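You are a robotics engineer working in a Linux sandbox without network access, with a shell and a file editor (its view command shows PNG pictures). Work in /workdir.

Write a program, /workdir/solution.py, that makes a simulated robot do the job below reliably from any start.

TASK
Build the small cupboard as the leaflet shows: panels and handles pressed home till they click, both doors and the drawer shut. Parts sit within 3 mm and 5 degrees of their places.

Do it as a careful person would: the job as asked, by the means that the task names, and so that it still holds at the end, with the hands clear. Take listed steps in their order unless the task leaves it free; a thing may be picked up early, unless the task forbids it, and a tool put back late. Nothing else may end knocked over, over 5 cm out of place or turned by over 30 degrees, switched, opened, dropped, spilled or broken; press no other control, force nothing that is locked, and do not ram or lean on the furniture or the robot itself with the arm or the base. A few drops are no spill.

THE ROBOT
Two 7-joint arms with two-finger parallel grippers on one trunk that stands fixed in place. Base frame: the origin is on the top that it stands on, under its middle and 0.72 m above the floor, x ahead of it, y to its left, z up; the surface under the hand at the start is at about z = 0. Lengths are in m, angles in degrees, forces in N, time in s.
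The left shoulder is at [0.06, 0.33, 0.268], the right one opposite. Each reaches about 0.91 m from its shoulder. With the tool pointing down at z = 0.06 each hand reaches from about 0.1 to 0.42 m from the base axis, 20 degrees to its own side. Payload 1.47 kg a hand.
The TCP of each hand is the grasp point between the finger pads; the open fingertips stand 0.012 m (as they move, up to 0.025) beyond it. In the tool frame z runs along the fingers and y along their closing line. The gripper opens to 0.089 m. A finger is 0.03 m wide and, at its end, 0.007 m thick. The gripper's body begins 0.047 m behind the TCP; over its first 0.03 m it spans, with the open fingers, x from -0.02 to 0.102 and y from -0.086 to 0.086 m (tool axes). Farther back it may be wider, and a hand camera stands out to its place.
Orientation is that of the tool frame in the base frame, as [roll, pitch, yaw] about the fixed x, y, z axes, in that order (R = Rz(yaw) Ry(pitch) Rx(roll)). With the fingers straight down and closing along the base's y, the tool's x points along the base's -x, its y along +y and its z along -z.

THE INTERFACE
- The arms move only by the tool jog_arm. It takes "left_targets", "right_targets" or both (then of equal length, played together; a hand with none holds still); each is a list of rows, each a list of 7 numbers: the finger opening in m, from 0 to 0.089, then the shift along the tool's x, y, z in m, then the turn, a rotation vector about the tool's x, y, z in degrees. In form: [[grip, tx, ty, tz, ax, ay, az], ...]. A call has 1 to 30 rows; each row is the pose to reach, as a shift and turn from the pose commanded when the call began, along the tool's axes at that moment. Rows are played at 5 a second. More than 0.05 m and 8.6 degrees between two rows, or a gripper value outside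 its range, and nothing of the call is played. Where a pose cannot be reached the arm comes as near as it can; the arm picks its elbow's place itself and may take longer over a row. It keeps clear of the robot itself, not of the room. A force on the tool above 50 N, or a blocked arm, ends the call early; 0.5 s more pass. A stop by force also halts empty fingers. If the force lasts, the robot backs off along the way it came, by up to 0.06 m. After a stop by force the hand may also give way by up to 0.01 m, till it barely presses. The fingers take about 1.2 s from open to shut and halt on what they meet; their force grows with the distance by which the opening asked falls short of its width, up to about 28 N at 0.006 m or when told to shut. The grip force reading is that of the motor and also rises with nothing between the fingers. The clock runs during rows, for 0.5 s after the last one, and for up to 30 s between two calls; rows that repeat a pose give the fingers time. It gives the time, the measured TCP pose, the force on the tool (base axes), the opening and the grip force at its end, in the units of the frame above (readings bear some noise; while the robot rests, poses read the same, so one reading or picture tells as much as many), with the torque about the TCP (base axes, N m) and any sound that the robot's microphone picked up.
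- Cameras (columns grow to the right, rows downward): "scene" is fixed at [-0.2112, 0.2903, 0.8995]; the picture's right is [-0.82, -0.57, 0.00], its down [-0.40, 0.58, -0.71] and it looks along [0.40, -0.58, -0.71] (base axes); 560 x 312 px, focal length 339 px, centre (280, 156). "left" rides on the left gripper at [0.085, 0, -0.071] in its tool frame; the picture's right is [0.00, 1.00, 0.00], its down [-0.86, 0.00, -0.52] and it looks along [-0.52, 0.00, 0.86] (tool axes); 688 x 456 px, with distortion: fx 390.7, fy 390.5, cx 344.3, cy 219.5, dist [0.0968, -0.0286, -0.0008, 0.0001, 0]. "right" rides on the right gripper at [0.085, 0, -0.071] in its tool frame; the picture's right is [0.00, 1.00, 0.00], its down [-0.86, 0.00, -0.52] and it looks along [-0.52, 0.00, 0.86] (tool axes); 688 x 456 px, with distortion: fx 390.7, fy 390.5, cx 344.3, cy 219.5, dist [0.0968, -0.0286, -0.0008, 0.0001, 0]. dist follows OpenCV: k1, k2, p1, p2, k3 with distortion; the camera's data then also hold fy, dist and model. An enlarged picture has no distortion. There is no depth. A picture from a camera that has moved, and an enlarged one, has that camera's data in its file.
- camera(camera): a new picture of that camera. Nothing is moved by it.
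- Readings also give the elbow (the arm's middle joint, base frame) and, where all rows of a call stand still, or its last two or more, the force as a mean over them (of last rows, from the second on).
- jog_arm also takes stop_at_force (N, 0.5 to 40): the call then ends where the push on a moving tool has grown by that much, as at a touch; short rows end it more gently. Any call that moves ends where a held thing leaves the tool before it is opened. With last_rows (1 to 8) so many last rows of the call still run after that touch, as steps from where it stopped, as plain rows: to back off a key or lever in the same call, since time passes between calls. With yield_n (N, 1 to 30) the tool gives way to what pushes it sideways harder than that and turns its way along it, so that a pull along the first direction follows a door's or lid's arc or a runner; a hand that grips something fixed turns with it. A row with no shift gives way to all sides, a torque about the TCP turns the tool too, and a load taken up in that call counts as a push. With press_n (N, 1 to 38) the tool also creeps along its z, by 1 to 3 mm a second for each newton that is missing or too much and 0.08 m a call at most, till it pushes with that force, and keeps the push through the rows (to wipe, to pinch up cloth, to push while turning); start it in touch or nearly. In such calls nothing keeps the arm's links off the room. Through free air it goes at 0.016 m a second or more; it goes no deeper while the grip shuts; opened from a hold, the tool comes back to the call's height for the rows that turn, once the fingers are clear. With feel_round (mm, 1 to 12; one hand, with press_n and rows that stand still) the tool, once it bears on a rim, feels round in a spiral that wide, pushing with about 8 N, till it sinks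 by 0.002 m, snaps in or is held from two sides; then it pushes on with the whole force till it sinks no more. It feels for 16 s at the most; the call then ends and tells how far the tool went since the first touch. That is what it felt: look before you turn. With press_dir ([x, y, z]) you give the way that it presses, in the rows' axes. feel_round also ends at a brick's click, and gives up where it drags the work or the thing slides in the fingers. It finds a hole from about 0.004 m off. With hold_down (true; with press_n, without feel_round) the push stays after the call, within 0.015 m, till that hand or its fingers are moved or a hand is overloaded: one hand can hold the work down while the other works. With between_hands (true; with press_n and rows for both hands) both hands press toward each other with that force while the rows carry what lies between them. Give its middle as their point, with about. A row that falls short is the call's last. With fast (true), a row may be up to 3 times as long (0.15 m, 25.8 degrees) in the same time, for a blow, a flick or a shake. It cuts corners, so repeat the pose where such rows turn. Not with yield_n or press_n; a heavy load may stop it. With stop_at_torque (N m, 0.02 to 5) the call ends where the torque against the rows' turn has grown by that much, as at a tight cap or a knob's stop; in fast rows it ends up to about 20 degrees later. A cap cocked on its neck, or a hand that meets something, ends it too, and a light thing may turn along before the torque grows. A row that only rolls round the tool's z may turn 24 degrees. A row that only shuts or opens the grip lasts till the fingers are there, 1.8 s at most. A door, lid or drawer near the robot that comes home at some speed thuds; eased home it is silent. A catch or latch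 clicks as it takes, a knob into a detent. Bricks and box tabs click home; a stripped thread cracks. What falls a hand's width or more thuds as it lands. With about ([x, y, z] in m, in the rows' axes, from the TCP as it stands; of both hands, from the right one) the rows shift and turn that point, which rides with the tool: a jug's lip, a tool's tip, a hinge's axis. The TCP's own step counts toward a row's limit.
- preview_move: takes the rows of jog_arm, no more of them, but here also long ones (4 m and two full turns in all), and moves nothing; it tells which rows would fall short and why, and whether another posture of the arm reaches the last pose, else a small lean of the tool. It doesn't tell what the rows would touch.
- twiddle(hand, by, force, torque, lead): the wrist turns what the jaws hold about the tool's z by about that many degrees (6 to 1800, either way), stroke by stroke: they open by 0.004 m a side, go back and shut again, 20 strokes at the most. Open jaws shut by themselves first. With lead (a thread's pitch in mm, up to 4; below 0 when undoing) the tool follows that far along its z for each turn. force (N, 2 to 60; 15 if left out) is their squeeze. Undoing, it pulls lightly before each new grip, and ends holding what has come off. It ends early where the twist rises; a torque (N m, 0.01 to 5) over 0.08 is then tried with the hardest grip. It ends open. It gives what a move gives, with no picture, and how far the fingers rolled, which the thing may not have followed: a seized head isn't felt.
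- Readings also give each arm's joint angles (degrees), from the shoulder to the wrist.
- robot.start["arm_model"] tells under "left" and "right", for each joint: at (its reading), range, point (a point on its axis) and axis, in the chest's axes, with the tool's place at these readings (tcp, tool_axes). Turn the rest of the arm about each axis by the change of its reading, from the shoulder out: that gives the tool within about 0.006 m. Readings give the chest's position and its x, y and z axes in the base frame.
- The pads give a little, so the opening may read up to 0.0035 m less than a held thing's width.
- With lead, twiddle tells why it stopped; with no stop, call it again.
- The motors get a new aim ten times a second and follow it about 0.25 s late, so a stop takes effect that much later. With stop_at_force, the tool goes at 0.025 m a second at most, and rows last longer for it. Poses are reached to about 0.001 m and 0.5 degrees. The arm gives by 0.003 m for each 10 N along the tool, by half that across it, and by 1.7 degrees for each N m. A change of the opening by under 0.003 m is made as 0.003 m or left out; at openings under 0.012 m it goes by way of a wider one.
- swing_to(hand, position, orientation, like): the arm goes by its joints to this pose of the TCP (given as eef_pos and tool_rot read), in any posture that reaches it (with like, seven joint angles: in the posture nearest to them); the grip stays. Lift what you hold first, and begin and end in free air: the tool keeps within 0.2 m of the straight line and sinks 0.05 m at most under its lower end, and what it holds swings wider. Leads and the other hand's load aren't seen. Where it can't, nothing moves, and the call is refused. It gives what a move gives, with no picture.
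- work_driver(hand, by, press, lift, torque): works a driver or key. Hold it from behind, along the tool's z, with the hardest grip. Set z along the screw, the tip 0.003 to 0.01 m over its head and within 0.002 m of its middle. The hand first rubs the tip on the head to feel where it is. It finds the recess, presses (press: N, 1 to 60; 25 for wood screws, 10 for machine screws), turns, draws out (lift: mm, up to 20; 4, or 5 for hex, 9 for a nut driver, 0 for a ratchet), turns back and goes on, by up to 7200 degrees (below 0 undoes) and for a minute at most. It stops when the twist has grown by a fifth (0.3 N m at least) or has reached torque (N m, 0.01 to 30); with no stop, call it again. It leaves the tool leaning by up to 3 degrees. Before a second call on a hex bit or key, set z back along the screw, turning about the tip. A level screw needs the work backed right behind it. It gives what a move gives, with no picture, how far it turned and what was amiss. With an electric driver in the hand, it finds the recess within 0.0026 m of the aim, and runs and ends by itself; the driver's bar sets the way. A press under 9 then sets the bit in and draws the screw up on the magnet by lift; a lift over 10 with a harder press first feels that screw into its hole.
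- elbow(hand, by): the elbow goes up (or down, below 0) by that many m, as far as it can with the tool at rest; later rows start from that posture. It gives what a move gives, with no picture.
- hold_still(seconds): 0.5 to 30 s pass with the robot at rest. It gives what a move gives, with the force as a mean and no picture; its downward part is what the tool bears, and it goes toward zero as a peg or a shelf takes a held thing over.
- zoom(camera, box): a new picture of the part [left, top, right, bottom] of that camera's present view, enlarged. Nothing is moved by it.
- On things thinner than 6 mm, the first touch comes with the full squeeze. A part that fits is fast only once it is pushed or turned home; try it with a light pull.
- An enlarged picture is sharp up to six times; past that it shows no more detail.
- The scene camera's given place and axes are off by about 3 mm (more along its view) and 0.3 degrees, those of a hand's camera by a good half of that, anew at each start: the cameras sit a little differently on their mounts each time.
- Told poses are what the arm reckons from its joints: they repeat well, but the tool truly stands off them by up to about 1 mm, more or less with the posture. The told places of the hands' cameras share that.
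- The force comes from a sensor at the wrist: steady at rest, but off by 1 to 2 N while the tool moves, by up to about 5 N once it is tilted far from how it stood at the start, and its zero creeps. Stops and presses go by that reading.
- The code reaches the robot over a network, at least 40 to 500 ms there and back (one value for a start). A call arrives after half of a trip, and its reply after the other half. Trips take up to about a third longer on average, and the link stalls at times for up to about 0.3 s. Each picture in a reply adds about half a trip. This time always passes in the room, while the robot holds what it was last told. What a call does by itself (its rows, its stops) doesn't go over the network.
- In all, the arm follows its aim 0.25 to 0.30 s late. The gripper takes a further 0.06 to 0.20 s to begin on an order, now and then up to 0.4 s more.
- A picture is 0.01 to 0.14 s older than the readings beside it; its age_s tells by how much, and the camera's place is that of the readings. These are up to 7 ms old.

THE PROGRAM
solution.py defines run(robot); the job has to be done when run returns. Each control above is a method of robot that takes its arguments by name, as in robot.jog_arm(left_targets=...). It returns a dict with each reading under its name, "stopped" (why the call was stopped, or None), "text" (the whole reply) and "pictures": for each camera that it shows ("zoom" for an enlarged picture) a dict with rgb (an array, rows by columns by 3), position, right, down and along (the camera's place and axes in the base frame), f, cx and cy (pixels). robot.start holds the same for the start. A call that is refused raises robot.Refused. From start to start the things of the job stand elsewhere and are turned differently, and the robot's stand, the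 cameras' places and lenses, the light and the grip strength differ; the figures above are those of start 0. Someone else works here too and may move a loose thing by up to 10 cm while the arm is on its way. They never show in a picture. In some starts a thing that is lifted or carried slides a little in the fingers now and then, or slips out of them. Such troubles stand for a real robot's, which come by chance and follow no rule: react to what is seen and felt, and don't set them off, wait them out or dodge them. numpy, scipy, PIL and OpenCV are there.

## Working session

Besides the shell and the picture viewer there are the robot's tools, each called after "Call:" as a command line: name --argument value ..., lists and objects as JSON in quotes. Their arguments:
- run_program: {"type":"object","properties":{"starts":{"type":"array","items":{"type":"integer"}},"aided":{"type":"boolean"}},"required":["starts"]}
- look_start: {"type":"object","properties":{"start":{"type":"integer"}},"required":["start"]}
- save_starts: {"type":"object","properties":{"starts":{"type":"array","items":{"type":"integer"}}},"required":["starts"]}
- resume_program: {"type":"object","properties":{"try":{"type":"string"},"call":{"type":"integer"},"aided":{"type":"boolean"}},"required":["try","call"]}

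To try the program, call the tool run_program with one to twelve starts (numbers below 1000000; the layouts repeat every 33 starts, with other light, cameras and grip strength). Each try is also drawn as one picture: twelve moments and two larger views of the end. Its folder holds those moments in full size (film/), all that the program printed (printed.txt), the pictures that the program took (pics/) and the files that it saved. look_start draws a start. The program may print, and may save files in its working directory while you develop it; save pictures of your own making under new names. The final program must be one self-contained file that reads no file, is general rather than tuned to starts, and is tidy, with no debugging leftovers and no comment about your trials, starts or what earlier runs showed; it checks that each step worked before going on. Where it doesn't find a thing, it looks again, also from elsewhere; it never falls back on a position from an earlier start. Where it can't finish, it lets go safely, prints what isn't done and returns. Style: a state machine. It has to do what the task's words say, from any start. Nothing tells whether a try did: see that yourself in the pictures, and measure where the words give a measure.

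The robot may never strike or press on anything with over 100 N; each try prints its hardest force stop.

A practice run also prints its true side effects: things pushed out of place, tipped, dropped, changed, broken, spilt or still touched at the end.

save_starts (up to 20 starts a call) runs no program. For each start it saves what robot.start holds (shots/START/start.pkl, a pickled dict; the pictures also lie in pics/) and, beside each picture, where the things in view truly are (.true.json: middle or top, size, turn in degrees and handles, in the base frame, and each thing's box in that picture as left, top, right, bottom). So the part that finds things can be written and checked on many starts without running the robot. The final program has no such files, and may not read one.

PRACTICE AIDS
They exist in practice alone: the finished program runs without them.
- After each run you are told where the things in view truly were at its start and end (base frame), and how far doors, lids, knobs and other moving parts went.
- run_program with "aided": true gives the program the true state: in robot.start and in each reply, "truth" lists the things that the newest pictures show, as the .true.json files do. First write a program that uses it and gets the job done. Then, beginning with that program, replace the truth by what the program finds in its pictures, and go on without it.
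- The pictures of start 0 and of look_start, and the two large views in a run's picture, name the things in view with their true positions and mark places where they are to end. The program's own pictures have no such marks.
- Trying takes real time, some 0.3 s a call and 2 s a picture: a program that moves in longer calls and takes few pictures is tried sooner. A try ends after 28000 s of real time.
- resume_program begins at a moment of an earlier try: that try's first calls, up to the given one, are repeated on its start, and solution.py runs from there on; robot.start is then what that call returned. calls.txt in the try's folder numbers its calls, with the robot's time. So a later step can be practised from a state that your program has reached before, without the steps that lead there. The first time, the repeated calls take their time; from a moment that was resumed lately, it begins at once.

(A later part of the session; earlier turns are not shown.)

View /workdir/dev/m.png

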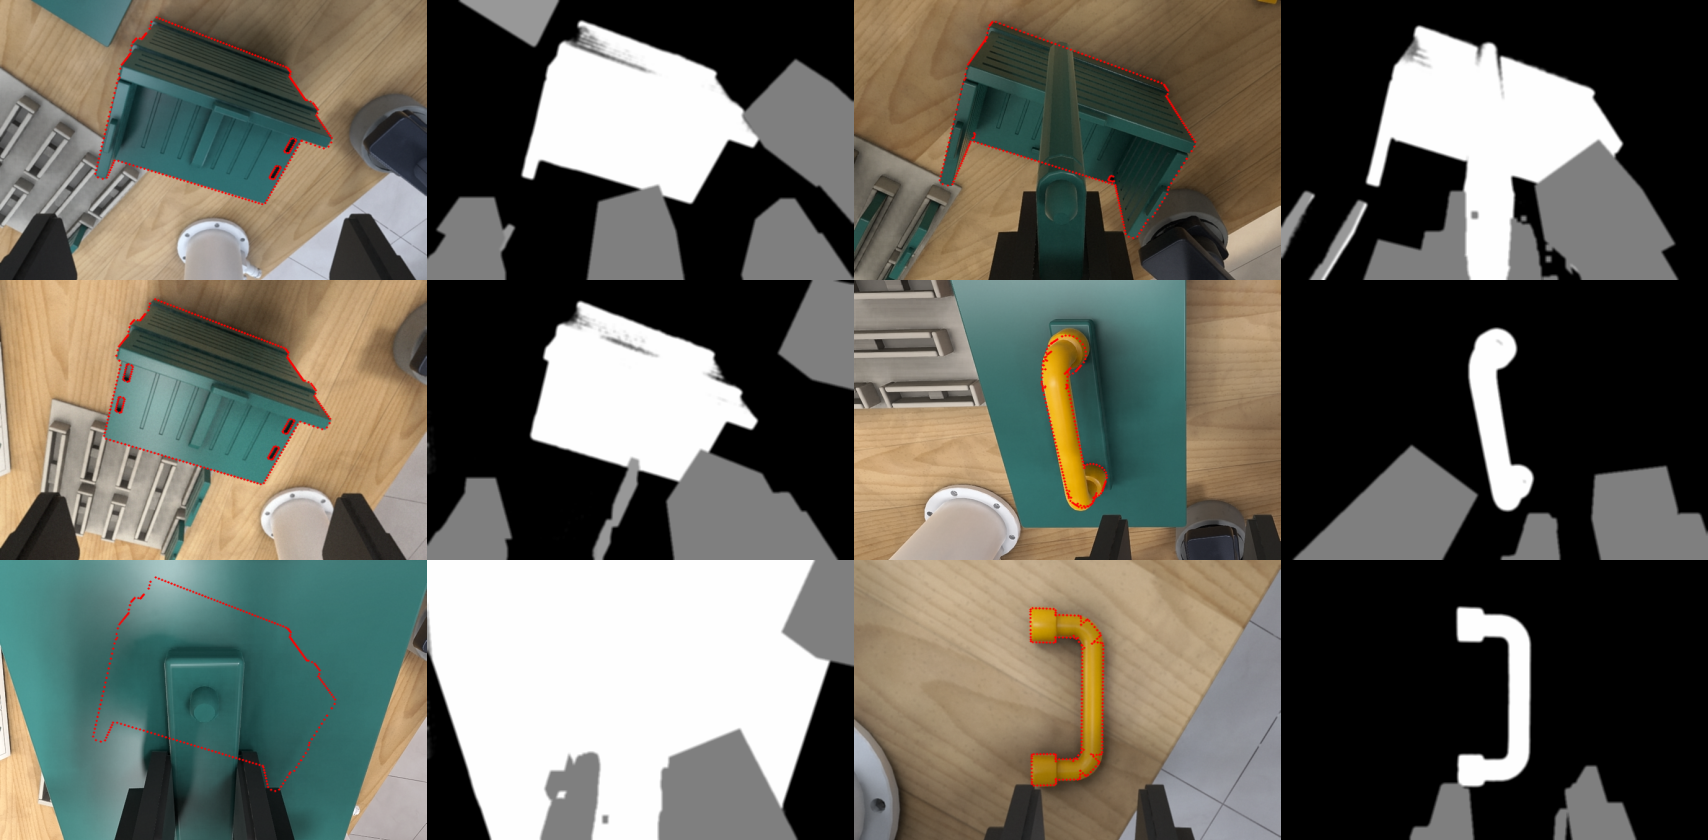

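```bash
cd /workdir && ls && wc -l src/* dev/*.py
```

```text
dev
old
pics
runs
shots
solution.py
src
src_ctx3
start0
   106 src/01_head.py
   176 src/02_shapes.py
   253 src/03_arm.py
   139 src/04_parts.py
   397 src/05_vision.py
   181 src/06_world.py
   239 src/07_sight.py
   157 src/08_plan.py
   342 src/09_build.py
    32 dev/bench.py
    80 dev/dry.py
    44 dev/dv.py
    13 dev/f.py
   130 dev/hooks.py
    32 dev/kin.py
    12 dev/kin0.py
    30 dev/layouts.py
    23 dev/lg.py
    24 dev/meas1.py
    16 dev/meas2.py
    13 dev/mont.py
    27 dev/rect.py
     6 dev/showlog.py
     5 dev/st.py
    13 dev/stats.py
     2 dev/sub.py
    11 dev/sv.py
    13 dev/t1.py
    24 dev/t10.py
    29 dev/t11.py
    25 dev/t12.py
    56 dev/t13.py
     6 dev/t14.py
    13 dev/t15.py
    15 dev/t16.py
     7 dev/t17.py
    12 dev/t18.py
    13 dev/t19.py
    35 dev/t2.py
    17 dev/t20.py
    16 dev/t21.py
    15 dev/t22.py
    17 dev/t23.py
     9 dev/t24.py
    19 dev/t25.py
     5 dev/t3.py
    10 dev/t4.py
    14 dev/t5.py
    11 dev/t6.py
     6 dev/t7.py
    32 dev/t8.py
    17 dev/t9.py
    31 dev/x1.py
    16 dev/x10.py
    29 dev/x11.py
    40 dev/x2.py
    25 dev/x3.py
    31 dev/x4.py
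    35 dev/x5.py
    33 dev/x6.py
    62 dev/x7.py
    30 dev/x8.py
    19 dev/x8b.py
    15 dev/x9.py
    47 dev/xlib.py
    36 dev/xparts.py
  3388 total
```

```bash
cd /workdir && cat src/01_head.py src/02_shapes.py src/03_arm.py
```

```text
"""Builds the small cupboard in the order of its leaflet, with two arms and their hand cameras."""
from contextlib import suppress
from dataclasses import dataclass, field, replace
from functools import cache
from itertools import product

import cv2
import numpy as np
from scipy.ndimage import uniform_filter1d
from scipy.optimize import least_squares
from scipy.spatial import ConvexHull
from scipy.spatial.transform import Rotation

MM = 1e-3
UP = np.array([0.0, 0.0, 1.0])


class Trouble(Exception):
    """A step did not work out."""


class Refusal(Trouble):
    """The robot does not make a move."""


# ---------------------------------------------------------------- frames (4 x 4 matrices)

def frame(position=(0, 0, 0), rotation=None):
    T = np.eye(4)
    T[:3, 3] = position
    if rotation is not None:
        T[:3, :3] = rotation
    return T


def shift(x=0.0, y=0.0, z=0.0):
    return frame((x, y, z))


def mm(x=0.0, y=0.0, z=0.0):
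    return shift(x * MM, y * MM, z * MM)


def turn(axis, degrees):
    """A turn about one axis; an array of angles gives an array of frames."""
    angle = np.radians(degrees)
    i, j = {"x": (1, 2), "y": (2, 0), "z": (0, 1)}[axis]
    T = np.zeros(np.shape(angle) + (4, 4)) + np.eye(4)
    T[..., i, i] = T[..., j, j] = np.cos(angle)
    T[..., j, i] = np.sin(angle)
    T[..., i, j] = -T[..., j, i]
    return T


def flat(x, y, yaw, z=0.0):
    return shift(x, y, z) @ turn("z", yaw)


def twist(v):
    """The frame of a shift and a rotation vector."""
    return frame(v[:3], cv2.Rodrigues(np.array(v[3:6], float))[0])


def inverse(T):
    return frame(-T[:3, :3].T @ T[:3, 3], T[:3, :3].T)


def apply(T, points):
    return np.asarray(points, float) @ T[:3, :3].T + T[:3, 3]


def rotation_vector(T):
    return Rotation.from_matrix(T[:3, :3]).as_rotvec()


def yaw_of(T):
    return np.degrees(np.arctan2(T[1, 0], T[0, 0]))


def tilt_of(T):
    return np.degrees(np.arccos(np.clip(T[2, 2], -1, 1)))


def gap(A, B):
    """Distance (m) and angle (degrees) between two frames."""
    cosine = (np.trace(A[:3, :3].T @ B[:3, :3]) - 1) / 2
    return np.linalg.norm(A[:3, 3] - B[:3, 3]), np.degrees(np.arccos(np.clip(cosine, -1, 1)))


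def line(A, B, step=0.03):
    """Evenly spaced frames that lead from A to B, without A."""
    distance, angle = gap(A, B)
    count = int(max(1, np.ceil(distance / step), np.ceil(angle / 6)))
    spin = rotation_vector(inverse(A) @ B)
    return [frame(A[:3, 3] + share * (B[:3, 3] - A[:3, 3]), A[:3, :3] @ cv2.Rodrigues(share * spin)[0])
            for share in np.arange(1, count + 1) / count]


def wrap(degrees):
    return (degrees + 180) % 360 - 180


def unit(v):
    return v / np.maximum(np.linalg.norm(v, axis=-1, keepdims=True), 1e-12)


# ---------------------------------------------------------------- shapes (given in mm)

COLOURS = ("teal", "yellow", "pink", "grey", "paper", "dark")


@dataclass
class Piece:
    """A box or flat rectangular hole between two corners, or a round rod between two ends."""
    form: str
    colour: str
    ends: np.ndarray
    radius: float

    def moved(self, T):
        """The piece in another frame, whose axes have to be parallel to its own."""
        ends = apply(T, self.ends)
        return replace(self, ends=ends if self.form == "rod" else np.sort(ends, 0))

    def solid(self):
        """Middle, three axes, three half sizes, a rounding and the colour's number, as one row."""
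        a, b = self.ends
        if self.form == "rod":
            form = np.r_[axes_along(b - a).ravel(), max(np.linalg.norm(b - a) / 2 - self.radius, 0), 0, 0, self.radius]
        else:
            form = np.r_[np.eye(3).ravel(), (b - a) / 2, 0]
        return np.r_[(a + b) / 2, form, COLOURS.index(self.colour)]

    def spokes(self, count):
        """Directions all around a rod."""
        _, u, v = axes_along(self.ends[1] - self.ends[0])
        angles = np.arange(count)[:, None] * 2 * np.pi / count
        return np.cos(angles) * u + np.sin(angles) * v

    def corners(self):
        """Points whose hull is about the piece."""
        if self.form == "rod":
            return (self.ends[:, None] + self.radius * self.spokes(12)).reshape(-1, 3)
        return corners_of(self.ends)

    def skin(self, pitch):
        """Points all over the faces, each with its normal and the area that it stands for."""
        a, b = self.ends
        if self.form == "rod":
            points = between(a, b, pitch)
            for point, spoke in product(points, self.spokes(6)):
                yield point + self.radius * spoke, spoke, self.radius * np.linalg.norm(b - a) / len(points)
            return
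        lines = [between(p, q, pitch) for p, q in zip(a, b)]
        cell = (b - a) / [len(line) for line in lines]
        for k, side in product(range(3), (0, 1)) if self.form == "box" else [(2, 1)]:
            for point in product(*lines[:k], [self.ends[side, k]], *lines[k + 1:]):
                yield point, np.eye(3)[k] * (2 * side - 1), cell[k - 1] * cell[k - 2]

    def edges(self, pitch):
        """Points along the edges, each with its tangent, the normals of the faces that meet there, its
        rounding and its form."""
        if self.form == "rod":
            axis = unit(self.ends[1] - self.ends[0])
            for end, side in zip(self.ends, (-1, 1)):
                for point in between(*self.ends, pitch):
                    yield point, axis * side, UP, UP, self.radius, "rod"
                for spoke in self.spokes(int(2 * np.pi * self.radius / pitch)):
                    yield end + self.radius * spoke, np.cross(axis, spoke), axis * side, spoke, 0.0, "box"
        elif self.form == "hole":
            ring = corners_of(self.ends)[[6, 2, 0, 4]]
            for a, b in zip(ring, np.roll(ring, -1, 0)):
                for point in between(a, b, pitch * 0.6):
                    yield point, unit(a - b), UP, UP, 0.0, "hole"
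        else:
            inner, axes = self.ends + [[self.radius], [-self.radius]], np.eye(3)
            for k, i, j in product(range(3), (0, 1), (0, 1)):
                u, v = (k + 1) % 3, (k + 2) % 3
                a, b = inner.copy()
                a[u] = b[u] = inner[i, u]
                a[v] = b[v] = inner[j, v]
                for point in between(a, b, pitch):
                    yield point, axes[k], axes[u] * (2 * i - 1), axes[v] * (2 * j - 1), self.radius, "box"


def between(a, b, pitch):
    """The middles of the equal stretches from a to b."""
    return np.linspace(a, b, 2 * max(1, round(np.linalg.norm(b - a) / pitch)) + 1)[1::2]


def axes_along(direction):
    return np.linalg.svd([direction])[2]


def box(x, y, z, colour="teal", bevel=0.8):
    """A box by its three ranges; a single number stands for a range around zero."""
    ranges = [sorted(r) if np.ndim(r) else (-r, r) for r in (x, y, z)]
    return Piece("box", colour, np.array(ranges, float).T * MM, bevel * MM)


def rod(a, b, radius, colour="teal"):
    return Piece("rod", colour, np.array([a, b], float) * MM, radius * MM)


def hole(x, y, z, half_x, half_y, colour="dark"):
    return Piece("hole", colour, np.array([[x - half_x, y - half_y, z], [x + half_x, y + half_y, z]]) * MM, 0.0)


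def corners_of(bounds):
    return np.array([[bounds[i, 0], bounds[j, 1], bounds[k, 2]] for i, j, k in product((0, 1), repeat=3)])


def solids_of(*pieces):
    return np.array([p.solid() for p in pieces if p.form != "hole"])


class Shape:
    """A rigid set of pieces, with points on their edges and faces for matching it to pictures."""

    def __init__(self, *pieces, pitch=4.0):
        self.pieces = pieces
        self.solids = solids_of(*pieces)
        rows = [(*edge, p.colour) for p in pieces for edge in p.edges(pitch * MM)]
        (self.point, self.tangent, self.face_a, self.face_b,
         self.radius, self.form, self.colour) = map(np.array, zip(*rows))
        skin = [np.array(column) for column in zip(*[(*s, p.colour) for p in pieces for s in p.skin(2 * pitch * MM)])]
        outside = distances(skin[0] + 0.2 * MM * skin[1], self.solids).min(1) > 0
        self.skin, self.normal, self.area, self.skin_colour = (column[outside] for column in skin)
        self.extent = np.vstack([p.corners() for p in pieces])
        self.bounds = np.array([self.extent.min(0), self.extent.max(0)])
        self.corners = corners_of(self.bounds)
        self.middle = self.bounds.mean(0)


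# ---------------------------------------------------------------- distances between solids

def moved(solids, T):
    """The solids carried by a frame, or by each frame of an array."""
    T = np.reshape(T, (-1, 1, 4, 4))
    R = np.swapaxes(T[..., :3, :3], -1, -2)
    result = np.zeros((len(T), 1, 1)) + solids
    result[..., :3] = (solids[:, None, :3] @ R)[..., 0, :] + T[..., :3, 3]
    result[..., 3:12] = (solids[:, 3:12].reshape(-1, 3, 3) @ R).reshape(len(T), -1, 9)
    return result.reshape(-1, 17)


def grown(solids, margin):
    return solids + np.reshape(margin, (-1, 1)) * np.eye(17)[15]


def lowest(solids):
    return np.min(solids[:, 2] - np.sum(np.abs(solids[:, 5:12:3]) * solids[:, 12:15], 1) - solids[:, 15])


def distances(points, solids):
    """How far each point is from each solid."""
    local = np.einsum("sij,psj->psi", solids[:, 3:12].reshape(-1, 3, 3), points[:, None] - solids[:, :3])
    return np.linalg.norm(np.maximum(np.abs(local) - solids[:, 12:15], 0), axis=2) - solids[:, 15]


def clearance(a, b, enough=0.04):
    """The smallest gap between two sets of solids, below zero where they overlap."""
    reach_a, reach_b = (np.linalg.norm(s[:, 12:15], axis=1) + s[:, 15] for s in (a, b))
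    i, j = np.nonzero(np.linalg.norm(a[:, None, :3] - b[:, :3], axis=2) < reach_a[:, None] + reach_b + enough)
    if not len(i):
        return enough
    a, b = a[i], b[j]
    A, B = a[:, 3:12].reshape(-1, 3, 3), b[:, 3:12].reshape(-1, 3, 3)

    def closest(s, axes, p):
        local = np.einsum("kij,kj->ki", axes, p - s[:, :3])
        return s[:, :3] + np.einsum("kij,ki->kj", axes, np.clip(local, -s[:, 12:15], s[:, 12:15]))

    on_b = closest(b, B, closest(a, A, closest(b, B, a[:, :3])))
    crossed = np.cross(A[:, :, None], B[:, None]).reshape(-1, 9, 3)
    ways = unit(np.concatenate([A, B, crossed, (on_b - closest(a, A, on_b))[:, None]], 1) + 1e-9)
    gaps = np.abs(ways @ (b - a)[:, :3, None])
    for s, axes in ((a, A), (b, B)):
        gaps -= np.abs(ways @ np.swapaxes(axes, 1, 2)) @ s[:, 12:15, None] + s[:, 15, None, None]
    return min(enough, gaps.max(1).min())


# ---------------------------------------------------------------- the arms

LINKS = np.array([[0, 0, 0], [0, 0, 0], [0, 0, 293], [52.5, 0, 0], [-77.5, 0, 342.5], [0, 0, 0], [-76, 0, 97]]) * MM
FLANGE = shift(z=149.8 * MM) @ turn("z", 180)
DOWN = turn("y", 180)
CAMERA = shift(0.085, 0, -0.071) @ turn("y", -31.15) @ turn("z", 90)
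WIDE = 0.089
SELF_GAP = 0.021
PALM = solids_of(box(23, 52, (-85, -45)), box(37, 53, (-180, -85)), box((-57, -33), 20, (-118, -82)),
                 box((78, 114), 14, (-100, -62)), box((37, 80), 6, (-128, -92)))
JOINT_GIVE = np.array([3.0, 1.1, 1.3, 0.95, 1.3, 2.3, 2.0]) * 1e-3
TOOL_GIVE = np.array([0.12, 0.12, 0.25]) * MM


def link_solids(s):
    """The solids of the first six links, each in its own frame; the two arms mirror each other."""
    return [solids_of(rod((0, 0, -330), (0, 0, 50), 50), rod((0, -128 * s, 0), (0, 50 * s, 0), 50)),
            solids_of(rod((0, -80 * s, -52), (0, -62 * s, 190), 52), rod((0, 0, 90), (0, 0, 300), 47)),
            solids_of(rod((52.5, -85 * s, 0), (52.5, 112 * s, 0), 50)),
            solids_of(rod((10, 65 * s, -40), (-95, 25 * s, 140), 45), rod((-77.5, 0, 50), (-77.5, 0, 250), 45)),
            solids_of(rod((0, -45 * s, 0), (0, 90 * s, 0), 45), rod((0, 20 * s, -170), (0, 75 * s, -20), 30)),
            solids_of(rod((42, 0, -5), (-118, 0, 15), 42), rod((-76, 0, -42), (-76, 0, 112), 42))]


def fingertips(opening):
    """How far the fingertips stand beyond the TCP."""
    return np.interp(opening, [0, 0.02, 0.035, 0.06, WIDE], [24.3, 25.3, 24.6, 20.9, 12.0]) * MM


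def finger_pieces(opening):
    """The two fingers' plates and ribs, and then their links."""
    half, tip = opening / 2 / MM, fingertips(opening) / MM
    parts = ((16, 0, 7, 42, 0), (8.5, 0, 14, 42, 8), (13, 3, 26, 70, 42), (6, 20, min(52, 87 - half), 95, 54))
    return [box(x, (s * (half + inner), s * (half + outer)), (tip - back, tip - front))
            for x, inner, outer, back, front in parts for s in (-1, 1)]


def finger_solids(opening):
    return solids_of(*finger_pieces(opening))


def hand_solids(opening):
    return np.vstack([finger_solids(opening), PALM])


HAND_SIZE = len(hand_solids(0))


@dataclass
class Lens:
    """What is learnt about a hand camera: its error on its mount and its colour balance."""
    mount: np.ndarray = field(default_factory=lambda: np.zeros(6))
    balance: np.ndarray = None
    calibrated: bool = False


class Arm:
    """One arm: its geometry, its latest readings and its plain moves."""

    def __init__(self, robot, side):
        self.robot, self.side = robot, side
        model = robot.start["arm_model"][side]
        self.limits = np.array(model["range"]).T + [[7], [-7]]
        self.shoulder = np.add(robot.start["chest position"], model["point"][0])
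        self.signs = np.where(np.arange(7) % 2, 1, np.sign(model["axis"][0][2]))
        self.solids = link_solids(np.sign(self.shoulder[1]))
        self.lens = Lens()
        self.load = None
        self.heard = []
        self._read(robot.start)
        self.aim = self.pose
        self.opening = min(self.width, WIDE)

    # ---- geometry

    def frames(self, joints):
        """The frames of the seven links and of the tool."""
        angles = np.moveaxis(np.asarray(joints) * self.signs, -1, 0)
        result = [frame(self.shoulder)]
        for k, (link, angle) in enumerate(zip(LINKS, angles)):
            result.append(result[-1] @ frame(link) @ turn("zy"[k % 2], angle))
        return result[1:] + [result[-1] @ FLANGE]

    def _posture(self, pose, roll, swivel):
        """Joint angles for given angles of the last and the third joint, and how far the forearm
        then is from standing square to the wrist's axis."""
        wrist = pose @ inverse(FLANGE) @ turn("z", -roll) @ frame(-LINKS[6])
        x, y, z = np.moveaxis(wrist[..., :3, 3] - self.shoulder, -1, 0)
        upper, fore = complex(*(LINKS[2] + LINKS[3])[::-2]), complex(*LINKS[4][::-2])
        with np.errstate(invalid="ignore"):
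            bend = np.arccos((x * x + y * y + z * z - abs(upper) ** 2 - abs(fore) ** 2) / (2 * abs(upper * fore)))
            elbow = np.where(bend > 0.25, bend, np.nan) + np.angle(upper / fore)
            span = upper + fore * np.exp(1j * elbow)
            aside, ahead = span.imag * np.sin(np.radians(swivel)), span.imag * np.cos(np.radians(swivel))
            out = np.sqrt(x * x + y * y - aside * aside)
        angles = [np.degrees(np.arctan2(y, x) - np.arctan2(aside, out)),
                  wrap(np.degrees(np.arctan2(out, z) - np.arctan2(ahead, span.real))), swivel, np.degrees(elbow)]
        forearm = turn("z", angles[0]) @ turn("y", angles[1]) @ turn("z", swivel) @ turn("y", angles[3])
        rest = np.swapaxes(forearm[..., :3, :3], -1, -2) @ wrist[..., :3, :3]
        angles += [np.degrees(np.arctan2(-rest[..., 0, 1], rest[..., 1, 1])),
                   np.degrees(np.arctan2(-rest[..., 2, 0], rest[..., 2, 2])), roll]
        return np.stack(np.broadcast_arrays(*angles), -1) * self.signs, rest[..., 2, 1]

    def postures(self, pose):
        """Joint angles that reach a pose, the most relaxed first."""
        rolls, swivels = np.arange(-170.0, 171, 5), np.arange(-90.0, 91, 15)
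        miss = self._posture(pose, rolls[:, None], swivels)[1]
        i, j = np.nonzero(miss[:-1] * miss[1:] <= 0)
        share = miss[i, j] / (miss[i, j] - miss[i + 1, j] + 1e-12)
        joints, miss = self._posture(pose, rolls[i] + 5 * share, swivels[j])
        joints = joints[np.all((joints > self.limits[0]) & (joints < self.limits[1]), 1) & (np.abs(miss) < 0.02)]
        return joints[np.argsort(strain(joints))]

    def links(self, joints, first=0):
        """The solids of the links from the given one on."""
        frames = self.frames(joints)
        return np.vstack([moved(self.solids[k], frames[k]) for k in range(first, 6)])

    def fits(self, joints, hand, obstacles, caution=1.0):
        """Whether in all these postures the links are clear of the obstacles, and the arm of itself."""
        frames = self.frames(joints)
        hand = np.vstack([hand[:HAND_SIZE], grown(hand[HAND_SIZE:], (3 * MM - SELF_GAP) * caution)])
        for k in (0, 1, 3):
            back = np.linalg.inv(frames[k])
            ends = [moved(hand, back @ frames[7])] + [moved(self.solids[j], back @ frames[j]) for j in range(k + 4, 6)]
            if clearance(np.vstack(ends), self.solids[k], 0.05) < SELF_GAP * caution:
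                return False
        return clearance(self.links(joints, 1), obstacles, 0.03) > 0.01 * caution

    def hand(self):
        """The solids of the hand and its load, in the tool's frame."""
        if self.load is None:
            return hand_solids(self.opening)
        return np.vstack([hand_solids(self.width), moved(self.load.thing.kind.shape.solids, self.load.seat)])

    def holding(self, pose):
        """The tool's pose that brings the load to this one."""
        return pose @ inverse(self.load.seat)

    def height(self, pose):
        """How far the load stands above this pose."""
        return (self.pose @ self.load.seat - pose)[2, 3]

    def give(self, force):
        """How far the TCP yields to a force on it."""
        frames = self.frames(self.joints)
        axes = np.array([T[:3, 2 - k % 2] for k, T in enumerate(frames[:7])])
        levers = np.cross(axes, frames[7][:3, 3] - np.array([T[:3, 3] for T in frames[:7]]))
        tool = self.pose[:3, :3]
        return levers.T @ (JOINT_GIVE * (levers @ force)) + tool @ (TOOL_GIVE * (tool.T @ force))

    # ---- moves

    def _read(self, reply):
        def get(name):
            return np.array(reply[f"{self.side}_{name}"], float)

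        self.pose = frame(get("eef_pos"), Rotation.from_euler("xyz", get("tool_rot"), degrees=True).as_matrix())
        self.joints, self.width = get("joint angles"), float(get("width"))
        self.force = get("mean force" if f"{self.side}_mean force" in reply else "ft_force")
        self.stopped = reply.get("stopped")
        if reply.get("heard"):
            self.heard.append(reply["heard"])

    def _call(self, control, **arguments):
        try:
            self._read(getattr(self.robot, control)(**arguments))
        except self.robot.Refused as refusal:
            raise Refusal(f"the {self.side} arm cannot move as asked ({refusal})") from None
        if self.stopped:
            self.aim = self.pose
        if self.load is not None and self.width < self.load.grasp.width - 5 * MM:
            thing, self.load = self.load.thing, None
            thing.pose, thing.lost = self.pose.copy(), True
            raise Trouble(f"the {thing.kind.name} slipped out of the fingers")

    def swing(self, joints, pose=None):
        """Turns all joints evenly to these angles: in stages, and by rows where a swing is refused."""
        stages = int(np.max(np.abs(joints - self.joints) / [70, 50, 70, 70, 70, 70, 400])) + 1
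        for stage in np.linspace(self.joints, joints, stages + 1)[1:]:
            goal = pose if pose is not None and np.allclose(stage, joints) else self.frames(stage)[7]
            angles = Rotation.from_matrix(goal[:3, :3]).as_euler("xyz", degrees=True)
            try:
                self._call("swing_to", hand=self.side, position=goal[:3, 3].tolist(), orientation=angles.tolist(),
                           like=stage.tolist())
            except Refusal:
                self.trace([*self.frames(np.linspace(self.joints, stage, 8)[1:-1])[7], goal])
            if self.stopped:
                raise Trouble(f"the {self.side} arm was stopped on its way ({self.stopped})")
            self.aim = goal

    def jog(self, poses, **options):
        """Plays the poses as rows, and tells whether all of them were played."""
        for start in range(0, len(poses), 30):
            part = poses[start:start + 30]
            steps = [inverse(self.aim) @ pose for pose in part]
            rows = [[self.opening, *T[:3, 3].tolist(), *np.degrees(rotation_vector(T)).tolist()] for T in steps]
            self._call("jog_arm", **{f"{self.side}_targets": rows}, **options)
            if self.stopped:
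                return False
            self.aim = part[-1]
        return True

    def trace(self, poses, step=0.03):
        """Moves in straight lines from pose to pose."""
        if not self.jog([T for a, b in zip([self.aim, *poses], poses) for T in line(a, b, step)] + [poses[-1]]):
            raise Trouble(f"the {self.side} arm was stopped on its way ({self.stopped})")
        if gap(self.pose, self.aim)[0] > 0.012 + MM * np.linalg.norm(self.force):
            self.aim = self.pose
            raise Trouble(f"the {self.side} arm falls short of its goal")

    def slide(self, goal, step=0.03):
        self.trace([goal], step)

    def feel(self, goal, force=3.0, step=2 * MM):
        """Moves slowly towards the goal, and tells whether the hand met something on its way."""
        return not self.jog(line(self.aim, goal, step) + [goal], stop_at_force=force)

    def settle(self, goal, step=0.03):
        """Moves to the goal and makes up for most of what the arm falls short of it."""
        self.slide(goal, step)
        if gap(self.pose, goal)[0] > 0.5 * MM:
            self.slide(frame(0.6 * (goal - self.pose)[:3, 3]) @ self.aim)

    def grip(self, opening):
        if abs(opening - self.opening) > 0.5 * MM:
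            self.opening = float(opening)
            self.jog([self.aim] * 2)

    def picture(self, points=None, margin=20):
        """An undistorted picture of the part of the camera's view that holds these points."""
        area = np.array([[0.0, 0.0], [688.0, 456.0]])
        if points is not None:
            local = apply(inverse(self.pose @ CAMERA), points)
            slopes = np.clip(local[:, :2] / np.maximum(local[:, 2:], 0.01), -1.2, 1.2)
            square = np.sum(slopes * slopes, 1, keepdims=True)
            pixels = [344, 220] + 391 * slopes * (1 + 0.097 * square - 0.029 * square * square)
            area = np.clip([pixels.min(0) - margin, pixels.max(0) + margin], area[0] + [[0], [60]],
                           area[1] - [[60], [0]])
        return self.robot.zoom(camera=self.side, box=area.ravel().tolist())["pictures"]["zoom"]


def strain(joints):
    """How far postures are from a relaxed one."""
    return (np.abs(joints[..., 2]) + 0.5 * np.abs(joints[..., 4]) + 0.1 * np.abs(joints[..., 6])
            + np.maximum(0, 55 - joints[..., 3]) + np.maximum(0, joints[..., 3] - 160)) / 100


def nearest(choices, joints, most):
    """The postures in which no joint is farther than `most` from the given angles, the nearest first."""
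    apart = np.abs(choices - joints)
    return choices[[k for k in np.argsort(apart.sum(1)) if apart[k].max() < most]]
```

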